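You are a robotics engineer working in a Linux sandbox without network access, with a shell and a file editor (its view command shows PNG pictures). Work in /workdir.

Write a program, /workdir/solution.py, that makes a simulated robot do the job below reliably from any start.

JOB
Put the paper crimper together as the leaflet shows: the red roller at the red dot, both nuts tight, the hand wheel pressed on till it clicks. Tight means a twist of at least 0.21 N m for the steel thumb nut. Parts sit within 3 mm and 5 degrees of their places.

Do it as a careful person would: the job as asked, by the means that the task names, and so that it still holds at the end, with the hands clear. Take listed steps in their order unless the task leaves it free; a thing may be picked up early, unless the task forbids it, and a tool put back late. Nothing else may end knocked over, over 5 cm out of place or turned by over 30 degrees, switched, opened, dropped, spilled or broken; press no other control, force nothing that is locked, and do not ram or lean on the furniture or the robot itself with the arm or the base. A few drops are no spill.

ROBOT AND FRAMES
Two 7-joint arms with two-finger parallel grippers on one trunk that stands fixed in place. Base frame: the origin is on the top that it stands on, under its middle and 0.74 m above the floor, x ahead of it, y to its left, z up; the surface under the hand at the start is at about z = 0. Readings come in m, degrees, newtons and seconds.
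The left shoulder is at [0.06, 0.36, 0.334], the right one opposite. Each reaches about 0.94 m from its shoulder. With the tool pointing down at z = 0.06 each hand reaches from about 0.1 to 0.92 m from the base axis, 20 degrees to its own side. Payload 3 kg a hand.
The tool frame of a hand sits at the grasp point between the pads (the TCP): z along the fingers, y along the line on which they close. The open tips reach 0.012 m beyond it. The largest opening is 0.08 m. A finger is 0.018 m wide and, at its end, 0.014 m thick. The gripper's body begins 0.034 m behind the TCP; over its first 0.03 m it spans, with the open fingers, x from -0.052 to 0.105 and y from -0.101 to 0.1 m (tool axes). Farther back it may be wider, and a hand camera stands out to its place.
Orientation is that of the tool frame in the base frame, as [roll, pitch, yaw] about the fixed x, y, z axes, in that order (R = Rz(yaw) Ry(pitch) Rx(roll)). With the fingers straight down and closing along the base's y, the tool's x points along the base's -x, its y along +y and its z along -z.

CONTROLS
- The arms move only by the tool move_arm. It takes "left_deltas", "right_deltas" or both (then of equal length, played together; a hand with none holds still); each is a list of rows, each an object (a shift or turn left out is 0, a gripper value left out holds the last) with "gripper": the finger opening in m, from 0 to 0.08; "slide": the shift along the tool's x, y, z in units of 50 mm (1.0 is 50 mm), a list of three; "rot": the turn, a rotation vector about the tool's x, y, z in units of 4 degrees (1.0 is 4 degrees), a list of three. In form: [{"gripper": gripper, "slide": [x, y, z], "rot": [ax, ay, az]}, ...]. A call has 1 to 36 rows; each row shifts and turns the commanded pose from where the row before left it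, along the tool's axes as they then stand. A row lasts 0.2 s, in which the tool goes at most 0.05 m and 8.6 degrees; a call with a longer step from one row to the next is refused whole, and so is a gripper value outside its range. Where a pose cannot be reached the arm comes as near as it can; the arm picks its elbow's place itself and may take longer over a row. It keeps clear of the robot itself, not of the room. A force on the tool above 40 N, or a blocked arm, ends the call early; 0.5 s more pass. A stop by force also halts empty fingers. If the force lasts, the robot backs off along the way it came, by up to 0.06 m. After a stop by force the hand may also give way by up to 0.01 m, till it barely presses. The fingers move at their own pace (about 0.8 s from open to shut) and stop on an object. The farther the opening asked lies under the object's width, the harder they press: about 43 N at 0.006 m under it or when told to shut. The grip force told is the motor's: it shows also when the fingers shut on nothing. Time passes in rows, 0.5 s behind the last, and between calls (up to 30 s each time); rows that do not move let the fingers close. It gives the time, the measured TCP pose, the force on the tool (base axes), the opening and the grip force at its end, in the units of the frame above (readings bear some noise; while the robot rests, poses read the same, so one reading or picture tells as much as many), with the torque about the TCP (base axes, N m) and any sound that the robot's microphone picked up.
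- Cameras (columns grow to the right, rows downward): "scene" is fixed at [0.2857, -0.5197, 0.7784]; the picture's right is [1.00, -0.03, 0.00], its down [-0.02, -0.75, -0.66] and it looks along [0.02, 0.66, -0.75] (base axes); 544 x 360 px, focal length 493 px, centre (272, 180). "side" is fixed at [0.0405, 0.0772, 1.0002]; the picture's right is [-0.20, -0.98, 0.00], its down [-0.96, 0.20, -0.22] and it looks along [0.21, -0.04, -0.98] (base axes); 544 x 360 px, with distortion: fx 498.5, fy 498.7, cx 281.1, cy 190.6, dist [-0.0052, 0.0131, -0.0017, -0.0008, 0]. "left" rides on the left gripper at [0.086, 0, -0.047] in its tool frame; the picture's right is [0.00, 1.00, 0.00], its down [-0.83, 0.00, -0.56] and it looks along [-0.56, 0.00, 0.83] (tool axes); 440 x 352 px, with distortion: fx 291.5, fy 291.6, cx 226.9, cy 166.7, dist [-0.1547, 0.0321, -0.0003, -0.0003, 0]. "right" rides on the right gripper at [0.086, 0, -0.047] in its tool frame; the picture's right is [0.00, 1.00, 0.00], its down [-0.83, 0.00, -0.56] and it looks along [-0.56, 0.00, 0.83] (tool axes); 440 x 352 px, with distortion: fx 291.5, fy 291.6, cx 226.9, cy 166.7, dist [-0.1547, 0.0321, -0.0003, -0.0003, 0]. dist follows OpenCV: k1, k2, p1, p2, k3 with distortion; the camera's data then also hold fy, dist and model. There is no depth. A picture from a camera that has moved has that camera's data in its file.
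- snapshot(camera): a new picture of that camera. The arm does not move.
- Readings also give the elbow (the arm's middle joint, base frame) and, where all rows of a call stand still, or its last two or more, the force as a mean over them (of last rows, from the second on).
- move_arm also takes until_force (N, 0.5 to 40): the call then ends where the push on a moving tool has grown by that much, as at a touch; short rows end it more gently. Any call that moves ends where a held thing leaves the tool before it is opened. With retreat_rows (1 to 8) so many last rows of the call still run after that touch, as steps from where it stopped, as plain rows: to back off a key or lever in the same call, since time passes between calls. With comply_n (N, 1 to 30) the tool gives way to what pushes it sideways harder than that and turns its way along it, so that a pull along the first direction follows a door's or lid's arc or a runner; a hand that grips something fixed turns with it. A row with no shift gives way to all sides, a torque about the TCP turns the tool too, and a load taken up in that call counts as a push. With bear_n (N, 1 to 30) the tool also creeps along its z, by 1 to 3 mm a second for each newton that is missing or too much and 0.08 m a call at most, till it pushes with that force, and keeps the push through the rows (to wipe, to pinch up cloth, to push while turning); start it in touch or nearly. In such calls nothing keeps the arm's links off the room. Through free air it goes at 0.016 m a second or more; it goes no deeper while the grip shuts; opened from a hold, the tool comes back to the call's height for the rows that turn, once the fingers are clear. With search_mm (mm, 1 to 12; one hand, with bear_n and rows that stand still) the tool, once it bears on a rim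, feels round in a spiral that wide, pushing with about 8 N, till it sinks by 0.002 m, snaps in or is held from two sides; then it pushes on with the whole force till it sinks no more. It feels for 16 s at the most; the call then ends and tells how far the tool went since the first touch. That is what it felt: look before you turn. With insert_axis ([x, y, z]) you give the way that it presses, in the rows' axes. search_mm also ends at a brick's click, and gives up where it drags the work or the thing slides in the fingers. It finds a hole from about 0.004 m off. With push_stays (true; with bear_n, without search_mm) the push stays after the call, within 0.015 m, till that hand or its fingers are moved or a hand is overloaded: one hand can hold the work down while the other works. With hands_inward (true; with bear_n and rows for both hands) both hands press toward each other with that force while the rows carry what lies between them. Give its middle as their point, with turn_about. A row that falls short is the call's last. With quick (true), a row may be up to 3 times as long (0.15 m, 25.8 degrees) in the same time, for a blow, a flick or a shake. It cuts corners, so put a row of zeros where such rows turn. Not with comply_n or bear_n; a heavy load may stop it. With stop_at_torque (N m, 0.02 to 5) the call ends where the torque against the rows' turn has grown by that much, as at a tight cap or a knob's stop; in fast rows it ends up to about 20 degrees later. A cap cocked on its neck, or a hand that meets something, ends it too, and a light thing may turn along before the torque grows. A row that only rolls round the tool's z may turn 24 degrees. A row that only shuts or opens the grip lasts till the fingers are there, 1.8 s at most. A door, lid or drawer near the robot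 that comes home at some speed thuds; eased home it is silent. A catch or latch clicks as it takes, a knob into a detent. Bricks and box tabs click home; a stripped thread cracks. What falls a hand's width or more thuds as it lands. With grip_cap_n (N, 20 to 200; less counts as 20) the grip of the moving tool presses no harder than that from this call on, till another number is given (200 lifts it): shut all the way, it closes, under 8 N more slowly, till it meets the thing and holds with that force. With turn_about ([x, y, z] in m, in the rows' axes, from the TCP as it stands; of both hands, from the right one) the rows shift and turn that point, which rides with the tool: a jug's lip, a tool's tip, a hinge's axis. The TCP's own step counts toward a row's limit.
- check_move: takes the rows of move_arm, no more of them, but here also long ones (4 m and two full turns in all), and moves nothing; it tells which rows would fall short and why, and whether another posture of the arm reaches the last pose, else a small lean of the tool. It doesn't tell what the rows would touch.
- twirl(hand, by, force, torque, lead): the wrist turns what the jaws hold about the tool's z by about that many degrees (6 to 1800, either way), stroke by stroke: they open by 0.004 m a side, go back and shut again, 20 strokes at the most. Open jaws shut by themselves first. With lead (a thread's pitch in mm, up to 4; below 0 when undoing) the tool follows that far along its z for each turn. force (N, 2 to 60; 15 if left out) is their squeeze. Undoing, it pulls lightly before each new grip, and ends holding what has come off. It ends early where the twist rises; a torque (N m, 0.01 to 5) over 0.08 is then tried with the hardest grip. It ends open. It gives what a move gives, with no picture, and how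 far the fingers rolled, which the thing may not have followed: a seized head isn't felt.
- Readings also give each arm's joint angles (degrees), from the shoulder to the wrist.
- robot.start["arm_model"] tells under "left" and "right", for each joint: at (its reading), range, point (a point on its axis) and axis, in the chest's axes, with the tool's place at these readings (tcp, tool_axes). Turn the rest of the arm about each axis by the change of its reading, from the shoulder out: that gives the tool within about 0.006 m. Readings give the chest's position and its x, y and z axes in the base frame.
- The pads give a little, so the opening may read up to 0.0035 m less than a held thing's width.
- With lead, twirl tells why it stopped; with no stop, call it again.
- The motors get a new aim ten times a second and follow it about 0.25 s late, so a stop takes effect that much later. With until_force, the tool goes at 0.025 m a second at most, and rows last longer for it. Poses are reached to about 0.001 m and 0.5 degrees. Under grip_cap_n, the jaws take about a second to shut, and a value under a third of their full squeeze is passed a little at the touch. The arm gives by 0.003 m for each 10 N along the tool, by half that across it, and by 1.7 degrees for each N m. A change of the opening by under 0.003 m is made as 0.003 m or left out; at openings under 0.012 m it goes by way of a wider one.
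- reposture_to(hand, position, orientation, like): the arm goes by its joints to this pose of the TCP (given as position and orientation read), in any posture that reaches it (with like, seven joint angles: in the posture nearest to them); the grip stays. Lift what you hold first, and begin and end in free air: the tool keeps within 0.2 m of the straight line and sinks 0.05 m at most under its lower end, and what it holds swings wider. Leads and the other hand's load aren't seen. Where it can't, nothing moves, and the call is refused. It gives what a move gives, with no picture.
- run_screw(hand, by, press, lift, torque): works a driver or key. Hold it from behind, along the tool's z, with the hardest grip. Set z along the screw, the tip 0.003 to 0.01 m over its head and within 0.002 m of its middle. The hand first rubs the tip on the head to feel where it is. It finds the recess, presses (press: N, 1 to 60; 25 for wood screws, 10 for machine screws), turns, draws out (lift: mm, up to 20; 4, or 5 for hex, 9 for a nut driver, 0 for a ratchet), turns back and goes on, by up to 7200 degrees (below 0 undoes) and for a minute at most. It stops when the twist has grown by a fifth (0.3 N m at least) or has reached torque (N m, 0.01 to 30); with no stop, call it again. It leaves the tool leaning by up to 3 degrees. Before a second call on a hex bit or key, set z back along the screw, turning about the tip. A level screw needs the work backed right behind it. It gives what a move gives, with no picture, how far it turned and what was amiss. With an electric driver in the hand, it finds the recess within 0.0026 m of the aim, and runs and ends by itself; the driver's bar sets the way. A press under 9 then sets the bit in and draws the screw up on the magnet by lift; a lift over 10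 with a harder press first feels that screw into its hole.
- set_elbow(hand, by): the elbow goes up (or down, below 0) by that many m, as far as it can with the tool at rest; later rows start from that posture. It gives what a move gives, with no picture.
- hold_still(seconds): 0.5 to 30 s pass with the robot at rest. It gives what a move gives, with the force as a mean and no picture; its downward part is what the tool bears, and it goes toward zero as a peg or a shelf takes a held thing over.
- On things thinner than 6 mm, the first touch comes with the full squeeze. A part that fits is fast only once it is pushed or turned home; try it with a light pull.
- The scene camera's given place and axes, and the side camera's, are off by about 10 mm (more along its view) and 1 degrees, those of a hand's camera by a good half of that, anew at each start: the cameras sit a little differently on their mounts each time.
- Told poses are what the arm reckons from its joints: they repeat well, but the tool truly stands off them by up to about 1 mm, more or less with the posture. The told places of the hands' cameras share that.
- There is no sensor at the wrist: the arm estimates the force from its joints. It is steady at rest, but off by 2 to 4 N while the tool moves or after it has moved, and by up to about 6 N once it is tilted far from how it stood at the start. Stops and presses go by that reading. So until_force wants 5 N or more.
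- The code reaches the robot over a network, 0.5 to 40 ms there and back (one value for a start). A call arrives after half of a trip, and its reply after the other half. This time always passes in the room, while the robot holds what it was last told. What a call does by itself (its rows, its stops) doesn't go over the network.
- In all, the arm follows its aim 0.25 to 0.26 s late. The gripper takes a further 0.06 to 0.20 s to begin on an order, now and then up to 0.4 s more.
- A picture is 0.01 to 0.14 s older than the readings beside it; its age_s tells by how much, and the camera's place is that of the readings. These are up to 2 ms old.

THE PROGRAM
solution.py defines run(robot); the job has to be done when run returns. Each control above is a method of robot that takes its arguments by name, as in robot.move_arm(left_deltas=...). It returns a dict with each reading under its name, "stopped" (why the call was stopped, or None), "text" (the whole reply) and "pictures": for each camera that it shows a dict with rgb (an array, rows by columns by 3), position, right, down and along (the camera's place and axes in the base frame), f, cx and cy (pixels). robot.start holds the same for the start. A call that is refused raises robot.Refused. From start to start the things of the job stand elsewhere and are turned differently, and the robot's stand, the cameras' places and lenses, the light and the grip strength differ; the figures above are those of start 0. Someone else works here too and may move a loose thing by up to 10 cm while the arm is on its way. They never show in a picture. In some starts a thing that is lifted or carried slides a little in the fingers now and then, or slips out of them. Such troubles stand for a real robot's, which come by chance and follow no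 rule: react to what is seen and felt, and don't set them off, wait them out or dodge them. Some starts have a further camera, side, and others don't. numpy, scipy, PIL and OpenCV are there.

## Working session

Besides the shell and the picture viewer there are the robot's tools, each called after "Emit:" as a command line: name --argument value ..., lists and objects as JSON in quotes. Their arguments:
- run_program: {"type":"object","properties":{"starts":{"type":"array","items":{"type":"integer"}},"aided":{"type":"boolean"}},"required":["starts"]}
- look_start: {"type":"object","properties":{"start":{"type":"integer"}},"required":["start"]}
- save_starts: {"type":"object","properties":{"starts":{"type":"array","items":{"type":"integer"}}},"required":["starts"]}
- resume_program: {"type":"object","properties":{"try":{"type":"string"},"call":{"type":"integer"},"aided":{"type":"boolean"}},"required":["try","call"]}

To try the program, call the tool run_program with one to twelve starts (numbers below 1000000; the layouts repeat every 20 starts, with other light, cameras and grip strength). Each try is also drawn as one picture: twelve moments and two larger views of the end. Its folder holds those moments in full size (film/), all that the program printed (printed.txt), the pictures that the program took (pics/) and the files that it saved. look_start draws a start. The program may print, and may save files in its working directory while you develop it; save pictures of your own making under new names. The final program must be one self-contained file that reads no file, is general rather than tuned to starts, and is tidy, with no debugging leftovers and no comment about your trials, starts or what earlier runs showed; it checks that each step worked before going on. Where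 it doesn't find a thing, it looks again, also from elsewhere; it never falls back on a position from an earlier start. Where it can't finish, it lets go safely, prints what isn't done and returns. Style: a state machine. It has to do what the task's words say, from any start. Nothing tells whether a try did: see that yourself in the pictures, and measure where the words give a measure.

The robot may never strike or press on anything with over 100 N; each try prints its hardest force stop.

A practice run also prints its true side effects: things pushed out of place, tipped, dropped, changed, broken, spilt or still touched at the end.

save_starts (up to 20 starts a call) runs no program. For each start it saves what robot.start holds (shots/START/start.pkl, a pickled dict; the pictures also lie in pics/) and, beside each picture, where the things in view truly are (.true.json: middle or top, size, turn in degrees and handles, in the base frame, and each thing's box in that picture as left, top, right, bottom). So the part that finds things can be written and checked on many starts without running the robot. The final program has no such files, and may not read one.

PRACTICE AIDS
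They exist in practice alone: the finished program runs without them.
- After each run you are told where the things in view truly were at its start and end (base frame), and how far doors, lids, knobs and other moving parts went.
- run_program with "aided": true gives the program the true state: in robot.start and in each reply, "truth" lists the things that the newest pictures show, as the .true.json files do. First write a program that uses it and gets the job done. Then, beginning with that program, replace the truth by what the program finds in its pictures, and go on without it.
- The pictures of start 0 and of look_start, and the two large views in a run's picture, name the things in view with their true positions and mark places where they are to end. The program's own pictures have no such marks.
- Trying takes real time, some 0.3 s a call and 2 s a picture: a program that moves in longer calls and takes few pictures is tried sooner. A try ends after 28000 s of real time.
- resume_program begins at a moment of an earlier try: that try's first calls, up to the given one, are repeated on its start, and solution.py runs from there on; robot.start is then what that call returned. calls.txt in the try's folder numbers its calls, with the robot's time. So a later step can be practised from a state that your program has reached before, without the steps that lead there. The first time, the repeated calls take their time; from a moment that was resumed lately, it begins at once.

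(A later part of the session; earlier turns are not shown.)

```bash
cd /workdir && cat src/00_head.py src/05_dims.py src/10_view.py src/15_shapes.py src/20_fit.py
```

```text
"""Assembles the paper crimper that the leaflet shows."""

import itertools
import math
from dataclasses import dataclass, field, replace
from functools import cache, cached_property, reduce

import cv2
import numpy as np
from scipy import ndimage
from scipy.spatial import cKDTree
from scipy.spatial.distance import cdist
from scipy.spatial.transform import Rotation

MM = 0.001
X, Y, Z = np.eye(3)
DOWN = np.diag([-1.0, 1.0, -1.0])


def unit(v):
    return v / np.maximum(np.linalg.norm(v, axis=-1, keepdims=True), 1e-12)


def turn(rotvec):
    """The rotation matrix of a rotation vector in radians."""
    return cv2.Rodrigues(np.asarray(rotvec, float))[0]


def about(axis, degrees):
    return turn(np.asarray(axis) * math.radians(degrees))


def rotvec_of(R):
    cosine = (R.trace() - 1) / 2
    if cosine < -0.9:
        return Rotation.from_matrix(R).as_rotvec()
    skew = np.array([R[2, 1] - R[1, 2], R[0, 2] - R[2, 0], R[1, 0] - R[0, 1]]) / 2
    sine = math.hypot(*skew)
    return skew * (math.atan2(sine, cosine) / max(sine, 1e-12))


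def heading(degrees):
    return np.array([math.cos(math.radians(degrees)), math.sin(math.radians(degrees)), 0.0])


def bearing(v):
    return math.degrees(math.atan2(v[1], v[0]))


def wrap(degrees):
    return (degrees + 180.0) % 360.0 - 180.0


def angle_between(a, b):
    return math.degrees(math.acos(np.clip(unit(a) @ unit(b), -1.0, 1.0)))


def swing(a, b):
    """The shortest rotation that takes direction a to direction b."""
    return about(unit(np.cross(a, b)), angle_between(a, b))


def flat(v):
    """The distance in the table's plane."""
    return math.hypot(v[0], v[1])


def tool_axes(yaw, pitch=0.0):
    """Fingers down, the camera looking toward yaw; pitch raises its gaze."""
    return about(Z, yaw) @ about(Y, -pitch) @ DOWN


@dataclass
class Pose:
    p: np.ndarray
    R: np.ndarray

    def __matmul__(self, other):
        return Pose(self.p + self.R @ other.p, self.R @ other.R)

    def inverse(self):
        return Pose(-self.R.T @ self.p, self.R.T)

    def place(self, points):
        return self.p + np.asarray(points) @ self.R.T

    def local(self, points):
        return (np.asarray(points) - self.p) @ self.R

    def shifted(self, by):
        return Pose(self.p + by, self.R)

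    def toward(self, other, share):
        spin = rotvec_of(self.R.T @ other.R)
        return Pose(self.p + share * (other.p - self.p), self.R @ turn(share * spin))

    def apart(self, other):
        """The distance and the angle in degrees to another pose."""
        spin = rotvec_of(self.R.T @ other.R)
        return np.linalg.norm(other.p - self.p), math.degrees(np.linalg.norm(spin))

    @property
    def axis(self):
        return self.R[:, 2]


# ---------------------------------------------------------------- settings

AREA = ((0.09, 0.72), (-0.32, 0.54))    # where parts are looked for
NEAREST_WALLS = (0.65, 0.53)            # kept to until the walls have been seen
LEAFLET_LEAN = 36
FAINT = 0.025                           # the brightness step per pixel from which an edge counts
MOUNT_DOUBT = np.array([5 * MM, 5 * MM, 8 * MM, 0.015, 0.015, 0.015])
SUSPECTED, BELIEVED, SURE = 0.24, 0.38, 0.55    # how well the pictures bear a thing out
CAMERA = np.array([0.086, 0.0, -0.047])
ROBOT_GAP = 20 * MM
TRAVEL_LEVEL = 0.175                    # above the finished crimper
SWIVELS = (0, 15, -15, 30, -30, 50, -50)
STRETCHED = 28                          # the least bend of an elbow
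AWKWARD = 5.0                           # the cost from which a grasp is better avoided
DEAR = 16.0                             # the cost from which a plan is not used
NO_POINTS = np.zeros((0, 3))

# The place, the yaw and the elbow's swivel of a hand that is out of the way.
PARKING = {"left": ((0.36, 0.33, 0.62), -90, 15), "right": ((0.34, -0.42, 0.55), 0, 0)}
# The elbow's swivel, and x, y and yaw of the hand, for the pictures of the whole bench.
ROUNDS = {"left": (25, [(0.34, 0.36, 0), (0.34, 0.17, 0), (0.40, 0.33, -90), (0.46, 0.33, -170), (0.46, 0.15, -170)]),
          "right": (0, [(0.32, -0.15, 0), (0.32, 0.05, 0), (0.32, 0.20, 0), (0.34, 0.17, 90), (0.38, 0.0, 90),
                        (0.38, -0.18, 90), (0.42, -0.12, 180), (0.42, 0.12, 180), (0.38, 0.12, 235)])}


# ---------------------------------------------------------------- pictures

@cache
def finger_boxes(opening):
    """The two fingers as boxes (low corner, high corner) in the tool frame."""
    half = opening / 2
    boxes = []
    for side in (1, -1):
        for inner, outer, wide, near, far in ((0.0, 0.015, 0.009, 0.012, -0.008),
                                              (0.004, 0.022, 0.010, -0.008, -0.018),
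                                              (0.009, 0.028, 0.011, -0.018, -0.034)):
            ys = sorted((side * (half + inner), side * (half + outer)))
            boxes.append(((-wide, ys[0], far), (wide, ys[1], near)))
    return np.array(boxes)


def box_corners(box):
    return np.array(list(itertools.product(*zip(*box))))


def sample(image, uv):
    """The picture's values at the places uv, whatever the shape of that array."""
    if not uv.size:
        return np.zeros(uv.shape[:-1] + image.shape[2:])
    places = uv.reshape(-1, uv.shape[-2], 2).astype(np.float32)
    values = cv2.remap(image, places, None, cv2.INTER_LINEAR, borderMode=cv2.BORDER_CONSTANT)
    return values.reshape(uv.shape[:-1] + image.shape[2:])


def ramp(values, low, high):
    return np.clip((values - low) / (high - low), 0.0, 1.0)


class Mount:
    """What is learnt about a hand camera: how it truly sits, and how it sees grey."""

    def __init__(self):
        self.grey = None
        self.correct(np.zeros(6))

    def correct(self, error):
        self.error = error
        self.pose = Pose(error[:3], turn(error[3:]))


class View:
    """A picture of a hand camera, with the pose of that hand."""

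    def __init__(self, picture, mount, tool, opening):
        axes = np.array([picture["right"], picture["down"], picture["along"]], float).T
        self.told = Pose(np.array(picture["position"], float), Rotation.from_matrix(axes).as_matrix())
        self.mount, self.tool = mount, tool
        self.focal = np.array([picture["f"], picture.get("fy", picture["f"])], float)
        self.centre = np.array([picture["cx"], picture["cy"]], float)
        self.lens = np.array(picture.get("dist", np.zeros(5)), float)
        self.rgb = np.asarray(picture["rgb"], np.float32)
        self.opening = opening
        self.cues = {}

    @property
    def eye(self):
        return self.told @ self.mount.pose

    def project(self, points):
        q = self.eye.local(points)
        x, y = (np.clip(q[..., i] / np.maximum(q[..., 2], 1e-3), -1.3, 1.3) for i in (0, 1))
        k1, k2, p1, p2, k3 = self.lens
        r = x * x + y * y
        radial = 1 + r * (k1 + r * (k2 + r * k3))
        bent = np.stack([x * radial + 2 * p1 * x * y + p2 * (r + 2 * x * x),
                         y * radial + p1 * (r + 2 * y * y) + 2 * p2 * x * y], -1)
        return self.centre + self.focal * bent

    def slopes(self, points):
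        """The points' places in the picture, and how these move per metre along x, y and z."""
        uv = self.project(points[:, None] + 1e-4 * np.eye(4, 3, -1))
        return uv[:, 0], (uv[:, 1:] - uv[:, :1]) / 1e-4

    @cached_property
    def open(self):
        """1 where the picture shows the room, 0 on the fingers and at the border."""
        mask = np.zeros(self.rgb.shape[:2], np.uint8)
        mask[3:-3, 3:-3] = 1
        grow = np.array([[-1.0], [1.0]]) * (0.7 * MM if self.mount.error.any() else 6 * MM)
        for box in finger_boxes(self.opening):
            outline = cv2.convexHull(self.project(self.tool.place(box_corners(box + grow))).astype(np.int32))
            cv2.fillConvexPoly(mask, outline, 0)
        return mask.astype(np.float32)

    def open_without(self, things, grow=2):
        """As open, and 0 on the things too, with a border of that many pixels."""
        mask = self.open.copy()
        for thing in things:
            for part in thing.shape.body:
                points = thing.pose.place(part)
                if len(part) == 8 and thing.shape.size > 0.2:
                    points = thing.skin[::7]
                points = points[self.eye.local(points)[:, 2] > 0.02]
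                if len(points) > 2:
                    outline = cv2.convexHull(self.project(points).round().astype(np.int32))
                    cv2.fillConvexPoly(mask, outline, 0)
                    cv2.polylines(mask, [outline], True, 0, 2 * grow)
        return mask

    def shows(self, points):
        return sample(self.open, self.project(points)) > 0.9

    def table_colour(self):
        """The median colour of the work area, most of which is bare table."""
        places = np.array(list(itertools.product(np.arange(*AREA[0], 0.01), np.arange(*AREA[1], 0.01), [0.0])))
        return np.median(sample(self.rgb, self.project(places))[self.shows(places)], axis=0)

    @cached_property
    def image(self):
        """The picture, scaled so that the table is about 1 in all three colours."""
        return cv2.GaussianBlur(self.rgb, (0, 0), 0.6) / self.mount.grey.astype(np.float32)

    @cached_property
    def grain(self):
        """Per pixel: the edge's doubled direction as a vector, of length near 1 at a clear edge."""
        dx, dy = (cv2.Scharr(self.image, cv2.CV_32F, i, 1 - i) / 32 for i in (1, 0))
        xx, yy, xy = (dx * dx).mean(2), (dy * dy).mean(2), (dx * dy).mean(2)
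        return np.dstack([xx - yy, 2 * xy]) / (xx + yy + FAINT ** 2)[..., None]

    def edginess(self, spread):
        return cv2.GaussianBlur(np.linalg.norm(self.grain, axis=2), (0, 0), spread)

    def cue(self, name):
        """A map from 0 to 1 of how much each pixel looks like the named material."""
        if name not in self.cues:
            r, g, b = cv2.split(self.image + np.float32(0.03))
            warmth, yellowness = (r - b) / r, (g - b) / np.maximum(r - b, 0.05)
            self.cues[name] = {
                "green": lambda: ramp((g - r) / g, 0.06, 0.16) * ramp((g - b) / g, 0.0, 0.06),
                "red": lambda: ramp((r - g) / r, 0.2, 0.4) * ramp(yellowness, 0.3, 0.15),
                "wood": lambda: ramp(warmth, 0.2, 0.35) * ramp(yellowness, 0.25, 0.35) * ramp(yellowness, 0.66, 0.58),
                "brass": lambda: cv2.morphologyEx(ramp(warmth, 0.2, 0.45) * ramp(yellowness, 0.57, 0.65),
                                                  cv2.MORPH_CLOSE, np.ones((5, 5))),
                "dark": lambda: ramp(cv2.max(r, g), 0.8, 0.55),
                "busy": lambda: ramp(self.edginess(4.0), 0.15, 0.4),
                "grey": lambda: ramp((np.maximum(r, g) - np.minimum(r, b)) / g, 0.35, 0.2) * ramp(g, 0.4, 0.6),
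                "grey edges": lambda: self.cue("grey") * ramp(self.edginess(2.0), 0.1, 0.6),
            }[name]().astype(np.float32)
        return self.cues[name]


# ---------------------------------------------------------------- the parts

def circle(x, y, z, radius, step=1.6 * MM):
    """Points on a level circle and their tangents."""
    angles = np.linspace(0, 2 * np.pi, max(16, round(2 * np.pi * radius / step)), endpoint=False)
    cos, sin, zero = np.cos(angles), np.sin(angles), np.zeros_like(angles)
    return np.stack([x + radius * cos, y + radius * sin, z + zero], 1), np.stack([-sin, cos, zero], 1)


def segment(a, b, step=4 * MM):
    """Points along a straight edge and their tangents."""
    a, b = np.array(a, float), np.array(b, float)
    count = max(2, round(np.linalg.norm(b - a) / step))
    shares = (np.arange(count)[:, None] + 0.5) / count
    return a + shares * (b - a), np.tile(unit(b - a), (count, 1))


def rim(half_x, half_y, z, corner):
    """The four straight sides of a level rectangle with rounded corners."""
    return ([segment((corner - half_x, y, z), (half_x - corner, y, z)) for y in (-half_y, half_y)]
            + [segment((x, corner - half_y, z), (x, half_y - corner, z)) for x in (-half_x, half_x)])


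@dataclass(eq=False)
class Shape:
    """A rigid thing as upright cylinders (x, y, bottom, top, radius), boxes and visible edges.

    It can rest at some tilts, and its true edges stand off those of the model by its roughness.
    """

    name: str
    cue: str
    rounds: np.ndarray
    boxes: np.ndarray
    lines: list
    tilts: tuple = (0,)
    is_round: bool = False
    roughness: float = 0.0

    @cached_property
    def edges(self):
        return tuple(np.vstack(column) for column in zip(*self.lines))

    @cached_property
    def skin(self):
        """Points all over the surface, closer together than a finger is thick."""
        points = []
        for x, y, bottom, top, radius in self.rounds:
            heights = np.linspace(bottom, top, math.ceil((top - bottom) / (4 * MM)) + 1)
            points += [circle(x, y, z, radius, 4 * MM)[0] for z in heights]
            points += [circle(x, y, z, r, 5 * MM)[0] for z in (bottom, top)
                       for r in np.arange(radius - 5 * MM, 0, -5 * MM)]
        for low, high in self.boxes:
            step = 10 * MM if (high - low).max() > 0.3 else 5 * MM
            ticks = [np.linspace(a, b, math.ceil((b - a) / step) + 1) for a, b in zip(low, high)]
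            grid = np.stack(np.meshgrid(*ticks), -1).reshape(-1, 3)
            points.append(grid[((grid == low) | (grid == high)).any(1)])
        return np.vstack(points)

    @cached_property
    def size(self):
        return np.linalg.norm(self.skin, axis=1).max()

    @cached_property
    def half(self):
        return self.skin[:, 2].max()

    @property
    def is_small(self):
        return self.is_round and bool(self.half < 0.03)

    @cached_property
    def radius(self):
        return self.rounds[:, 4].max()

    @cached_property
    def body(self):
        """The outer corners of the cylinders and boxes, each part by itself."""
        return ([np.vstack([circle(x, y, z, radius, 1.0)[0] for z in (bottom, top)])
                 for x, y, bottom, top, radius in self.rounds] + [box_corners(box) for box in self.boxes])

    def outline(self, eye):
        """The edges as seen from eye, with the contour lines of the cylinders."""
        lines = [self.edges]
        for x, y, bottom, top, radius in self.rounds:
            away = math.hypot(eye[0] - x, eye[1] - y)
            if away > 1.5 * radius:
                for side in (1, -1):
                    angle = math.atan2(eye[1] - y, eye[0] - x) + side * math.acos(radius / away)
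                    foot = (x + radius * math.cos(angle), y + radius * math.sin(angle))
                    lines.append(segment((*foot, bottom), (*foot, top), 2 * MM))
        return tuple(np.vstack(column) for column in zip(*lines))

    def holds(self, points):
        """Which of the points lie inside this shape."""
        inside = ((points[:, None] > self.boxes[:, 0]) & (points[:, None] < self.boxes[:, 1])).all(2).any(1)
        for x, y, bottom, top, radius in self.rounds:
            inside |= (np.hypot(points[:, 0] - x, points[:, 1] - y) < radius) & (bottom < points[:, 2]) & (points[:, 2] < top)
        return inside

    def hides(self, points, eye, grow):
        """Which of the points lie behind this shape, seen from eye."""
        ray = eye - points
        ray[np.abs(ray) < 1e-9] = 1e-9
        hidden = np.zeros(len(points), bool)
        for x, y, bottom, top, radius in self.rounds:
            u, v = points[:, 0] - x, points[:, 1] - y
            a = ray[:, 0] ** 2 + ray[:, 1] ** 2
            middle = -(u * ray[:, 0] + v * ray[:, 1]) / a
            spread = np.sqrt(np.maximum(middle ** 2 - (u * u + v * v - (radius + grow) ** 2) / a, 0))
            ends = np.sort((np.array([[bottom - grow], [top + grow]]) - points[:, 2]) / ray[:, 2], 0)
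            hidden |= np.maximum(np.maximum(ends[0], middle - spread), 0) < np.minimum(ends[1], middle + spread)
        for low, high in self.boxes:
            a, b = (low - grow - points) / ray, (high + grow - points) / ray
            hidden |= np.maximum(np.minimum(a, b).max(1), 0) < np.maximum(a, b).min(1)
        return hidden


def lathe(name, cue, steps, bores=(0, 0), tilts=(0,)):
    """A round part from its steps (length, radius) in mm, from the foot up, about its middle."""
    levels = np.cumsum([0] + [length for length, _ in steps]) * MM
    levels -= levels[-1] / 2
    rounds = np.array([(0, 0, levels[i], levels[i + 1], radius * MM) for i, (_, radius) in enumerate(steps)])
    lines = [circle(0, 0, z, radius) for _, _, bottom, top, radius in rounds for z in (bottom, top)]
    lines += [circle(0, 0, z, bore * MM) for z, bore in zip(levels[[0, -1]], bores) if bore]
    return Shape(name, cue, rounds, np.zeros((0, 2, 3)), lines, tilts, is_round=True)


def slab(name, cue, size, corner, marks, rounds=(), boxes=()):
    """A flat part from its size, the circles (x, y, radius) on its top and what is added, in mm."""
    half = np.array(size) * MM / 2
    lines = rim(half[0], half[1], half[2], corner * MM) + rim(half[0], half[1], -half[2], corner * MM)
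    lines += [circle(x * MM, y * MM, half[2], radius * MM) for x, y, radius in marks]
    return Shape(name, cue, np.array(rounds).reshape(-1, 5) * MM,
                 np.array([(-half, half), *np.array(boxes).reshape(-1, 2, 3) * MM]), lines)


# The base's x runs from the red roller's hole to the other one.
BASE = slab("base", "green", (168, 64, 18), 4, [(-15.5, 0, 7.1), (15.5, 0, 7.1)],
            rounds=[(x, 0, 9, 115, 4) for x in (-66, 66)], boxes=[((-106, -11, -9), (106, 11, -5))])
PLATE = slab("plate", "green", (164, 40, 10), 9, [(-66, 0, 4.9), (-15.5, 0, 7.1), (15.5, 0, 7.1), (66, 0, 4.9)])
BLOCK = slab("parts block", "wood", (110, 110, 26), 5, [(x, y, 6.5) for x in (-31, 31) for y in (-31, 31)])
LEAFLET = slab("leaflet", "paper", (328, 420, 2), 0, [])
BUSH = lathe("bush", "brass", [(7, 5.9), (9, 10.4)], (4.4, 4.4), (0, 180, 90, 57))
NUT = lathe("nut", "grey", [(7.5, 8.2), (10.5, 13.7)], (4.5, 4.5), (0, 180, 90, 54))
BRASS_NUT = replace(NUT, name="brass nut", cue="brass", tilts=(0,))
WHEEL = replace(lathe("hand wheel", "dark", [(15, 11), (12, 25)], (4.2, 0), (0, 180, 90, 47)), roughness=1.2 * MM)
SLEEVE = lathe("sleeve", "dark", [(80, 8.8)], (4.5, 4.5), (0, 90))
DRIVE = lathe("red roller", "red", [(20, 4), (70, 15), (34, 4)], tilts=(0, 90, 180))
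IDLER = lathe("idle roller", "grey", [(20, 4), (70, 15), (20, 4)], tilts=(0, 90))
PEG = lathe("peg", "grey", [(18, 4)])
KIT = {PLATE: 1, DRIVE: 1, SLEEVE: 2, WHEEL: 1, IDLER: 1, BUSH: 4, NUT: 2}


@dataclass(eq=False)
class Thing:
    shape: Shape
    pose: Pose
    fixed: bool = False
    score: float = 0.0
    inspected: bool = False

    @property
    def skin(self):
        return self.pose.place(self.shape.skin)

    @property
    def tilt(self):
        return angle_between(self.pose.axis, Z)

    @property
    def foot(self):
        return self.skin[:, 2].min()

    @property
    def top(self):
        return self.skin[:, 2].max()


def resting(shape, place, floor, tilt=0.0, yaw=0.0):
    """The shape lying on a floor with its middle over place and its top leaning toward yaw."""
    R = about(Z, yaw) @ about(Y, tilt)
    return Thing(shape, Pose(np.array([place[0], place[1], floor - (shape.skin @ R[2]).min()]), R))


# ---------------------------------------------------------------- fitting shapes to pictures

def freedom(shifts=(), spins=()):
    """The ways in which a fit may move a thing, as columns scaled to the doubt in each.

    Shifts are vectors in m, spins are vectors in degrees.
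    """
    return np.array([np.r_[shift, 0, 0, 0] for shift in shifts]
                    + [np.r_[0, 0, 0, np.radians(spin)] for spin in spins]).reshape(-1, 6).T


def on_floor(thing, doubt=5 * MM):
    """A thing at rest can slide, and turn about the vertical."""
    return freedom([X * doubt, Y * doubt], [Z * 10])


def any_way(thing):
    """A thing that leans on another can also rise and tip."""
    return np.hstack([on_floor(thing), freedom([Z * 2 * MM], [X * 6, Y * 6])])


def behind(points, eye, others, thing):
    """Which of the thing's points the other things hide from an eye."""
    hidden = np.zeros(len(points), bool)
    others = [other for other in others if other is not thing]
    offsets = np.array([other.pose.p for other in others]).reshape(-1, 3) - eye
    sight = thing.pose.p - eye
    gaps = np.linalg.norm(offsets - np.clip(offsets @ sight / (sight @ sight), 0, 1)[:, None] * sight, axis=1)
    for other, gap in zip(others, gaps):
        if gap < other.shape.size + thing.shape.size:
            hidden |= other.shape.hides(other.pose.local(points), other.pose.local(eye), -0.5 * MM)
    return hidden


def visible_edges(thing, view, others):
    """The thing's edges in a picture: points, pixels, normals, and pixels per metre along x, y, z."""
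    own_eye = thing.pose.local(view.eye.p)
    points, tangents = thing.shape.outline(own_eye)
    keep = ~thing.shape.hides(points, own_eye, -0.25 * MM)
    points, tangents = thing.pose.place(points[keep]), tangents[keep] @ thing.pose.R.T
    uv, slopes = view.slopes(points)
    keep = (sample(view.open, uv) > 0.9) & ~behind(points, view.eye.p, others, thing)
    along = unit(np.einsum("ni,nij->nj", tangents[keep], slopes[keep]))
    return points[keep], uv[keep], along[:, ::-1] * [1, -1], slopes[keep]


def alignment(view, uv, normals):
    """From -1 to 1: whether the picture has an edge across these normals at these pixels."""
    grain, across, down = sample(view.grain, uv), normals[..., 0], normals[..., 1]
    return grain[..., 0] * (across ** 2 - down ** 2) + 2 * grain[..., 1] * across * down


def nearest_edges(view, uv, normals, reach):
    """How many pixels along each normal the picture's edge lies, and how far to trust it."""
    steps = np.arange(-math.ceil(3 * reach) - 2, math.ceil(3 * reach) + 3) / 2
    profile = sample(view.image, uv[:, None] + steps[:, None] * normals[:, None])
    rise = np.sqrt(((profile[:, 2:] - profile[:, :-2]) ** 2).mean(2))
    before, here, after = rise[:, :-2], rise[:, 1:-1], rise[:, 2:]
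    appeal = (here >= before) * (here > after) * np.sqrt(here) * np.exp(-0.5 * (steps[2:-2] / reach) ** 2)
    best = np.arange(len(uv)), appeal.argmax(1)
    bend = np.maximum(2 * here[best] - before[best] - after[best], 1e-6)
    offsets = steps[2:-2][best[1]] + np.clip((after[best] - before[best]) / bend, -1, 1) / 4
    trust = np.maximum(alignment(view, uv + offsets[:, None] * normals, normals), 0) * (appeal[best] > 0)
    return offsets, trust


def shifted_edges(view, uv, normals, reach):
    """As nearest_edges, but all edges are shifted together, which holds over many pixels."""
    shifts = np.mgrid[-reach:reach + 1, -reach:reach + 1].reshape(2, -1).T
    match = alignment(view, uv + shifts[:, None], normals)
    best = (match.mean(1) - 0.03 * (shifts ** 2).sum(1) / reach ** 2).argmax()
    return normals @ shifts[best], np.maximum(match[best], 0)


def blur(thing, view):
    """The thing's roughness in pixels."""
    return min(3.0, thing.shape.roughness * view.focal[0] / np.linalg.norm(view.eye.p - thing.pose.p))


def fit(things, ways, views, others=(), reaches=(3, 2, 1.5, 1, 1), mount=None):
    """Moves the things, each in its ways, till their edges match the pictures; with them a mount."""
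    ends = np.cumsum([0] + [way.shape[1] for way in ways] + [6 if mount else 0])
    moved = np.zeros(ends[-1])
    if mount:
        moved[-6:] = mount.error / MOUNT_DOUBT
    for reach in reaches:
        normal, pull = np.eye(len(moved)), -moved.copy()
        for (i, thing), view in itertools.product(enumerate(things), views):
            points, uv, normals, slopes = visible_edges(thing, view, others)
            if len(points) < 6:
                continue
            span = max(reach, blur(thing, view))
            offsets, trust = (shifted_edges if span > 3 else nearest_edges)(view, uv, normals, span)
            rate = np.einsum("nij,nj->ni", slopes, normals)
            J = np.zeros((len(points), len(moved)))
            J[:, ends[i]:ends[i + 1]] = np.hstack([rate, np.cross(points - thing.pose.p, rate)]) @ ways[i]
            if view.mount is mount:
                eye = view.eye
                J[:, -6:] = -np.hstack([rate @ eye.R, np.cross(points - eye.p, rate) @ eye.R]) * MOUNT_DOUBT
            weight = trust / (1 + (offsets / (0.7 * span)) ** 2)
            normal += J.T @ (J * weight[:, None])
            pull += J.T @ (weight * offsets)
        step = np.linalg.solve(normal, pull)
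        moved += step
        for i, thing in enumerate(things):
            change = ways[i] @ step[ends[i]:ends[i + 1]]
            thing.pose = Pose(thing.pose.p + change[:3], turn(change[3:]) @ thing.pose.R)
        if mount:
            mount.correct(moved[-6:] * MOUNT_DOUBT)


def agreement(thing, views, others=()):
    """From 0 to 1: the share of the thing's visible edges that the pictures bear out."""
    total, count = 0.0, 10
    for view in views:
        _, uv, normals, _ = visible_edges(thing, view, others)
        if len(uv):
            span = max(1.0, blur(thing, view))
            offsets, trust = nearest_edges(view, uv, normals, span)
            total += (trust * np.exp(-0.5 * (offsets / (0.8 * span)) ** 2)).sum()
            count += len(uv)
    return total / count


def best_shift(thing, shifts, views, others=()):
    """The shift among those given at which the edges match best, and how well they do."""
    total, count = np.zeros(len(shifts)), 10
    for view in views:
        _, uv, normals, slopes = visible_edges(thing, view, others)
        if len(uv):
            total += alignment(view, uv + np.tensordot(shifts, slopes, (1, 1)), normals).sum(1)
            count += len(uv)
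    return shifts[total.argmax()], total.max() / count


def lattice(*spans):
    """All sums of steps along some directions; each span is (direction, reach, step)."""
    lines = [np.arange(-round(reach / step), round(reach / step) + 1)[:, None] * step * direction
             for direction, reach, step in spans]
    return np.array([sum(parts) for parts in itertools.product(*lines)])
```

```bash
cd /workdir && cat src/70_bench.py src/75_errands.py
```

```text
# ---------------------------------------------------------------- what is known of the bench

@dataclass(frozen=True)
class Seat:
    """The place of a part in the crimper: x along the base and the height of its middle, in mm.

    A part that has to be fastened first comes to rest higher by slack.
    """

    label: str
    shape: Shape
    x: float
    height: float
    slack: float = 0.0


# The leaflet's steps in their order; within a step the order is free.
STEPS = [[Seat("lower bush", BUSH, x, 19) for x in (-15.5, 15.5)],
         [Seat("red roller", DRIVE, -15.5, 69)],
         [Seat("idle roller", IDLER, 15.5, 62)],
         [Seat("sleeve", SLEEVE, x, 58) for x in (-66, 66)],
         [Seat("plate", PLATE, 0, 103)],
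         [Seat("upper bush", BUSH, x, 109) for x in (-15.5, 15.5)],
         [Seat("thumb nut", NUT, x, 117, 7.3) for x in (-66, 66)],
         [Seat("hand wheel", WHEEL, -15.5, 132.9, 1.2)]]
SEATS = [seat for step in STEPS for seat in step]


def level_gaps(points, others):
    """For each point the distance to the nearest of the others, seen from above."""
    return cKDTree(others[:, :2]).query(points[:, :2])[0]


class Bench:
    """The things on the bench, as far as the pictures have shown them."""

    def __init__(self):
        self.things = []
        self.base = None
        self.dot_seen = False
        self.clutter = NO_POINTS
        self.walls = np.array(NEAREST_WALLS)
        self.backdrop = None
        self.refuted = []

    def others(self, *left_out):
        return [thing for thing in self.things if thing not in left_out]

    def loose(self, shape=None):
        return [thing for thing in self.things if thing.shape in KIT and not thing.fixed and shape in (None, thing.shape)]

    def around(self, things=None):
        skins = [thing.skin for thing in (self.things if things is None else things)]
        return Surroundings(np.vstack([self.clutter, *skins]), self.walls, self.backdrop)

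    def seated(self, seat):
        """The part as it is to sit in the crimper."""
        place = self.base.pose.place(seat.x * MM * X) * (1, 1, 0) + seat.height * MM * Z
        return Thing(seat.shape, Pose(place, self.base.pose.R), fixed=True, score=1.0)

    def occupant(self, seat):
        place = self.seated(seat).pose.p
        return next((thing for thing in self.things if thing.fixed and thing.shape is seat.shape
                     and np.linalg.norm(thing.pose.p - place) < 0.01), None)

    def open_seats(self):
        """The seats that are still empty in the first step that has any."""
        return next(filter(None, ([seat for seat in step if not self.occupant(seat)] for step in STEPS)), [])

    def learn(self, views):
        """Finds what stands fast, and from that how the cameras sit. Tells whether the base was found."""
        mounts = list(dict.fromkeys(view.mount for view in views))
        for mount in mounts:
            mount.grey = np.median([view.table_colour() for view in views if view.mount is mount], axis=0)
        bases = guess_slabs(views, BASE)
        slabs = bases + guess_slabs(views, PLATE, bases) + guess_slabs(views, BLOCK, (), 2)
        for mount in mounts:
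            trial = [replace(slab) for slab in slabs]
            fit(trial, [on_floor(slab) for slab in trial], [view for view in views if view.mount is mount], trial,
                (12, 8, 5, 3, 2, 1.5, 1, 1), mount)
        fit(trial, [on_floor(slab) for slab in trial], views, trial)
        for slab in trial:
            slab.score = agreement(slab, views, trial)
        if not bases or trial[0].score < BELIEVED:
            return False
        self.base = replace(trial[0], fixed=True)
        self.things = [self.base] + [slab for slab in trial[1:] if slab.score > BELIEVED]
        leaflet = find_leaflet(views, self.base, self.things)
        self.things.append(leaflet)
        self.walls = np.array([leaflet.skin[:, 0].max() + 5 * MM, find_wall(views, self.things)])
        self.backdrop = Surroundings(leaflet.skin, self.walls)
        return True

    def check(self, views):
        """Fits the loose things that the pictures show, and forgets those that are gone. Gives these."""
        gone = []
        for thing in [thing for thing in self.things if not thing.fixed]:
            others = self.others(thing)
            clear = [view for view in views if shown(thing, view, others)]
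            if not clear:
                continue
            trial, clear = replace(thing), best_views(thing, clear, others, 5)
            fit([trial], [on_floor(trial)], clear, others)
            if agreement(trial, clear, others) < SUSPECTED or likeness(trial, clear, others) < SUSPECTED / 2:
                gone.append(thing)
            elif len(clear) > 2:
                thing.pose = trial.pose
        self.things = self.others(*gone)
        return [thing for thing in gone if thing.score > BELIEVED]

    def check_crimper(self, views):
        """Forgets the seated parts that have left their seats, and takes in those that have fallen into theirs."""
        for thing in filter(None, map(self.occupant, SEATS)):
            clear = [view for view in views if shown(thing, view, self.things)]
            if len(clear) > 2 and seating(thing, clear, self.things) < SUSPECTED / 2:
                self.things.remove(thing)
        for seat in self.open_seats():
            part = self.seated(seat)
            part = Thing(part.shape, part.pose.shifted(seat.slack * MM * Z), fixed=not seat.slack)
            part.score = seating(part, views, self.things)
            if part.score > BELIEVED and self.missing(part.shape) and not overlaps(part, self.loose()):
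                self.things.append(part)

    def missing(self, shape):
        return {BLOCK: 2, **KIT}[shape] - sum(thing.shape is shape and thing.score > BELIEVED for thing in self.things)

    def complete(self, views):
        """Looks for the red dot and for the parts that are not known yet, or only suspected."""
        self.things = [thing for thing in self.things if thing.fixed or thing.score > BELIEVED]
        for shape in filter(self.missing, (BLOCK, *KIT)):
            refuted = [other.pose.p for other in self.refuted if other.shape is shape]
            found = [thing for thing in find_parts(views, shape, self.things, self.missing(shape) + len(refuted))
                     if thing.score > SURE or all(flat(place - thing.pose.p) > 0.012 for place in refuted)]
            self.things += found[:self.missing(shape)]
        for sleeve in self.loose(SLEEVE):
            peg = replace(resting(PEG, sleeve.pose.p, sleeve.foot), fixed=True)
            if upright(sleeve) and sleeve.foot > 0.02 and not overlaps_peg(peg, self.things):
                self.things.append(peg)
        self.look_for_dot(views)

    def look_for_dot(self, views):
        side = None if self.dot_seen else find_dot(views, self.base, self.things)
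        if side == 1:
            self.base.pose = Pose(self.base.pose.p, self.base.pose.R @ about(Z, 180))
        self.dot_seen = self.dot_seen or side is not None

    def resting_on(self, thing):
        """The loose parts that lie on the thing."""
        return [other for other in self.loose() if other is not thing and other.foot > thing.pose.p[2]
                and level_gaps(other.skin, thing.skin).min() < 3 * MM]

    def blocking(self, seat):
        """The loose parts that are in the way of a seat's part."""
        part = self.seated(seat)
        return [other for other in self.loose()
                if other.top > part.foot and level_gaps(other.skin, part.skin).min() < 2 * MM]

    def free_places(self, thing, count=8):
        """Some places on the bare table with much room around them, neither at the crimper nor far off."""
        places = GRID[::6, ::6].reshape(-1, 3)
        taken = np.vstack([self.clutter, *[other.skin for other in self.others(thing)]])
        room = np.minimum(level_gaps(places, taken), (self.walls - places[:, :2]).min(1) - 0.1)
        room = np.minimum(room, np.minimum(level_gaps(places, self.base.skin) - 0.04, places[:, 0] - 0.14))
        room[np.linalg.norm(places - self.base.pose.p, axis=1) > 0.33] = 0.0
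        worth = np.minimum(room, 0.08) - 0.08 * np.linalg.norm(places - thing.pose.p, axis=1)
        worth[room < np.linalg.norm(thing.shape.skin[:, :2], axis=1).max() + 0.012] = -np.inf
        chosen = []
        while len(chosen) < count and worth.max() > -np.inf:
            chosen.append(places[worth.argmax()])
            worth[np.linalg.norm(places - chosen[-1], axis=1) < 0.08] = -np.inf
        return chosen


def overlaps_peg(peg, things):
    return any(thing.shape is PEG and flat(thing.pose.p - peg.pose.p) < 0.01 for thing in things)


def shown(thing, view, others):
    """Whether most of the thing is in a picture, near enough and not hidden."""
    points = thing.skin[::5]
    return (np.linalg.norm(view.eye.p - thing.pose.p) < 0.45
            and (view.shows(points) & ~behind(points, view.eye.p, others, thing)).mean() > 0.6)


def seating(thing, views, others):
    """From 0 to 1: how well the pictures show the thing at its pose, within what a seat allows."""
    trial, views = replace(thing), best_views(thing, views, others, 5)
    others = [other for other in others if other is not thing]
    fit([trial], [freedom(np.eye(3) * 1.5 * MM, [X, Y])], views, others)
    return likeness(trial, views, others) if trial.pose.apart(thing.pose)[0] < 3 * MM else 0.0


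def sag(thing, view):
    """How far a held thing has slid down in the fingers, by the picture of that hand's camera."""
    drops, across = np.arange(-2, 12, 0.5) * MM, view.tool.R[:, 1]
    match = [max(agreement(replace(thing, pose=thing.pose.shifted(aside * MM * across - drop * Z)), [view])
                 for aside in (-0.5, 0, 0.5)) for drop in drops]
    return drops[np.argmax(match)] if max(match) > np.median(match) + 0.08 else 0.0


# ---------------------------------------------------------------- deciding what to do next

@dataclass
class Errand:
    """A plan with its purpose: to bring a part to a seat or, without one, to lay it down elsewhere."""

    plan: Plan
    seat: Seat = None


def seat_goals(bench, seat):
    pose = bench.seated(seat).pose.shifted(seat.slack * MM * Z)
    if seat.shape.is_round:
        return around_the_axis(pose.p)
    return [(Pose(pose.p, pose.R @ about(Z, yaw)), 0.0) for yaw in (0, 180)]


def table_goals(bench, thing, tilts):
    """The poses on the free places of the table with one of the tilts; each of these has a cost."""
    goals = []
    for (rank, place), (tilt, cost) in itertools.product(enumerate(bench.free_places(thing)), tilts):
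        middle = resting(thing.shape, place, 0.0, tilt).pose.p
        for side in (1, -1) if tilt % 180 else (1,):
            goals += around_the_axis(middle, side * tilt, 45, cost + 0.15 * rank)
    return goals


def settled(shape, pose):
    """A part as it comes to lie when it is let go on the table in a pose."""
    tilt = angle_between(pose.axis, Z)
    if not shape.is_small:
        return Thing(shape, pose)
    return resting(shape, pose.p, 0.0, min(shape.tilts, key=lambda rest: abs(rest - tilt)), bearing(pose.axis))


def plan_seating(bench, thing, seats, arms, things, limit=DEAR):
    """The errand that brings a part straight to one of the seats among these things, or None."""
    seats = [seat for seat in seats if not set(bench.blocking(seat)) & set(things)]
    if not seats or thing.shape.is_small and not upright(thing) or set(bench.resting_on(thing)) & set(things):
        return None
    holds = straight_holds(thing) if thing.shape is NUT else square_holds(thing)
    goals = Goals([goal for seat in seats for goal in seat_goals(bench, seat)])
    plan = plan_move(thing, holds, goals, arms, bench.around(things), limit, enough=1.5)
    return plan and Errand(plan, min(seats, key=lambda seat: flat(bench.seated(seat).pose.p - plan.put.thing.p)))


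def turning_tilts(thing):
    """The tilts at which to let go of a part so that it comes to lie nearer to upright, each with a cost."""
    if thing.tilt > 120:
        return [(90, 0.0), (97, 0.2), (104, 0.6), (110, 2.0)]
    return [(0, 0.0), (7, 0.3), (14, 0.8), (21, 2.5)] if thing.shape.is_small and not upright(thing) else []


def outlook(bench, thing, arms, things):
    """What the next move of a part will cost: turning it, or else seating it."""
    if tilts := turning_tilts(thing):
        holds, goals = square_holds(thing), table_goals(bench, thing, tilts)
    else:
        holds = straight_holds(thing) if thing.shape is NUT else square_holds(thing)
        goals = [goal for seat in SEATS if seat.shape is thing.shape and not bench.occupant(seat)
                 for goal in seat_goals(bench, seat)]
    plan = plan_move(thing, holds, Goals(goals), dict.fromkeys(arms, 0.0), bench.around(things), enough=2.5)
    return plan.cost if plan else DEAR


def plan_laying(bench, thing, arms, things, tries=6):
    """The errand that lays a part on a free place, as near to upright as the hand can turn it, or None.

    Of some tries, that one is taken which is cheapest together with the move after it.
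    """
    if set(bench.resting_on(thing)) & set(things):
        return None
    around, as_it_lies = bench.around(things), [(0 if upright(thing) else thing.tilt, 0.0)]
    for family, tilts in ((square_holds, turning_tilts(thing)), (square_holds, as_it_lies), (rough_holds, as_it_lies)):
        holds, goals, best = family(thing), table_goals(bench, thing, tilts), (math.inf, None)
        for _ in range(tries):
            plan = plan_move(thing, holds, Goals(goals), arms, around, enough=2.5)
            if plan is None:
                break
            then = settled(thing.shape, plan.put.thing)
            cost = outlook(bench, then, arms, things) if tries > 1 else 0.0
            best = min(best, (plan.cost + cost, plan), key=lambda pair: pair[0])
            if cost < AWKWARD:
                break
            goals = [(pose, cost) for pose, cost in goals
                     if flat(pose.p - then.pose.p) > MM or not upright(then) and (pose.axis * then.pose.axis)[:2].sum() < 0.2]
        if best[1]:
            return Errand(best[1])
    return None


def grasp_cost(bench, thing, arms, things):
    """What it costs to take a part from among these things."""
    plan = plan_move(thing, square_holds(thing), None, dict.fromkeys(arms, 0.0), bench.around(things), 2 * AWKWARD, 2.0)
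    return plan.cost if plan else 2 * AWKWARD


def later_trouble(bench, thing, seats, arms):
    """What it will cost to take a part once these seats are filled, if that is more than it does now."""
    if level_gaps(thing.skin, bench.base.skin).min() > 0.11:
        return 0.0
    standing = bench.others(*bench.loose())
    later = grasp_cost(bench, thing, arms, standing + [bench.seated(seat) for seat in seats])
    return later if later > AWKWARD / 2 and grasp_cost(bench, thing, arms, standing) < later - 1 else 0.0


def plan_clearing(bench, places, is_freed, arms, *spared):
    """The errand that lays aside a loose part near the places without which is_freed holds, or None."""
    def distance(other):
        return level_gaps(other.skin, np.array(places)).min()

    near = sorted((other for other in bench.loose() if other not in spared and distance(other) < 0.15), key=distance)
    if not near or not is_freed(bench.others(*spared, *near)):
        return None
    culprits = (other for other in near if is_freed(bench.others(*spared, other)))
    return first(plan_laying(bench, other, arms, bench.others(other)) for other in itertools.chain(culprits, near))


def plan_rescue(bench, thing, arms):
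    """The errand that lays a part aside or, where that cannot be done yet, one that is in its way."""
    return (plan_laying(bench, thing, arms, bench.others(thing))
            or plan_clearing(bench, [thing.pose.p], lambda things: plan_laying(bench, thing, arms, things, 1), arms, thing))


def first(results):
    return next(filter(None, results), None)


def next_errand(bench, seats, arms):
    """What brings the present step on, or None. Parts that the step would shut in are taken out first."""
    parts = bench.loose(seats[0].shape)
    errand = first(plan_rescue(bench, thing, arms) for thing in bench.loose()
                   if thing not in parts and later_trouble(bench, thing, seats, arms) > AWKWARD)
    if errand:
        return errand
    urgency, limit = dict.fromkeys(parts, 0.0), math.inf
    if len(parts) > len(seats):
        urgency = {thing: later_trouble(bench, thing, SEATS[:7], arms) + 5 * (thing.foot > 5 * MM) for thing in parts}
    for thing in sorted(parts, key=lambda part: -urgency[part]):
        if better := plan_seating(bench, thing, seats, arms, bench.others(thing), min(DEAR, limit + urgency[thing])):
            errand, limit = better, better.plan.cost - urgency[thing] - 1.0
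    places = [bench.seated(seat).pose.p for seat in seats]
    return (errand
            or first(plan_clearing(bench, [thing.pose.p, *places],
                                   lambda things: plan_seating(bench, thing, seats, arms, things), arms, thing)
                     for thing in parts)
            or first(plan_rescue(bench, thing, arms) for thing in sorted(parts, key=lambda part: part.tilt)))


def viewpoints(bench, thing, arm, count=3):
    """Stances from which the arm's camera sees the thing from near and from different sides."""
    around, others, points = bench.around(), bench.others(thing), thing.skin[::5]
    options = []
    for yaw in range(0, 360, 30):
        tools = [Pose(thing.pose.p * (1, 1, 0) + (thing.top + rise) * Z - 0.2 * rise * heading(yaw), tool_axes(yaw))
                 for rise in (0.08, 0.12, 0.17)]
        candidates = [Candidate(thing.pose, thing.pose.inverse() @ tool, arm.opening, around,
                                rank / 2 + 8 * behind(points, tool.place(CAMERA), others, thing).mean())
                      for rank, tool in enumerate(tools)
                      if min(around.hand_gap(tool), around.finger_gap(tool, arm.opening)) > 0.015]
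        options += filter(None, [best_stance(arm, sorted(candidates, key=lambda option: option.cost), 8.0)])
    chosen = []
    for stance in sorted(options, key=lambda stance: stance.cost):
        if all(stance.tool.apart(other.tool)[1] > 80 for other in chosen):
            chosen.append(stance)
    return sorted(chosen[:count], key=lambda stance: stance.q[6])
```

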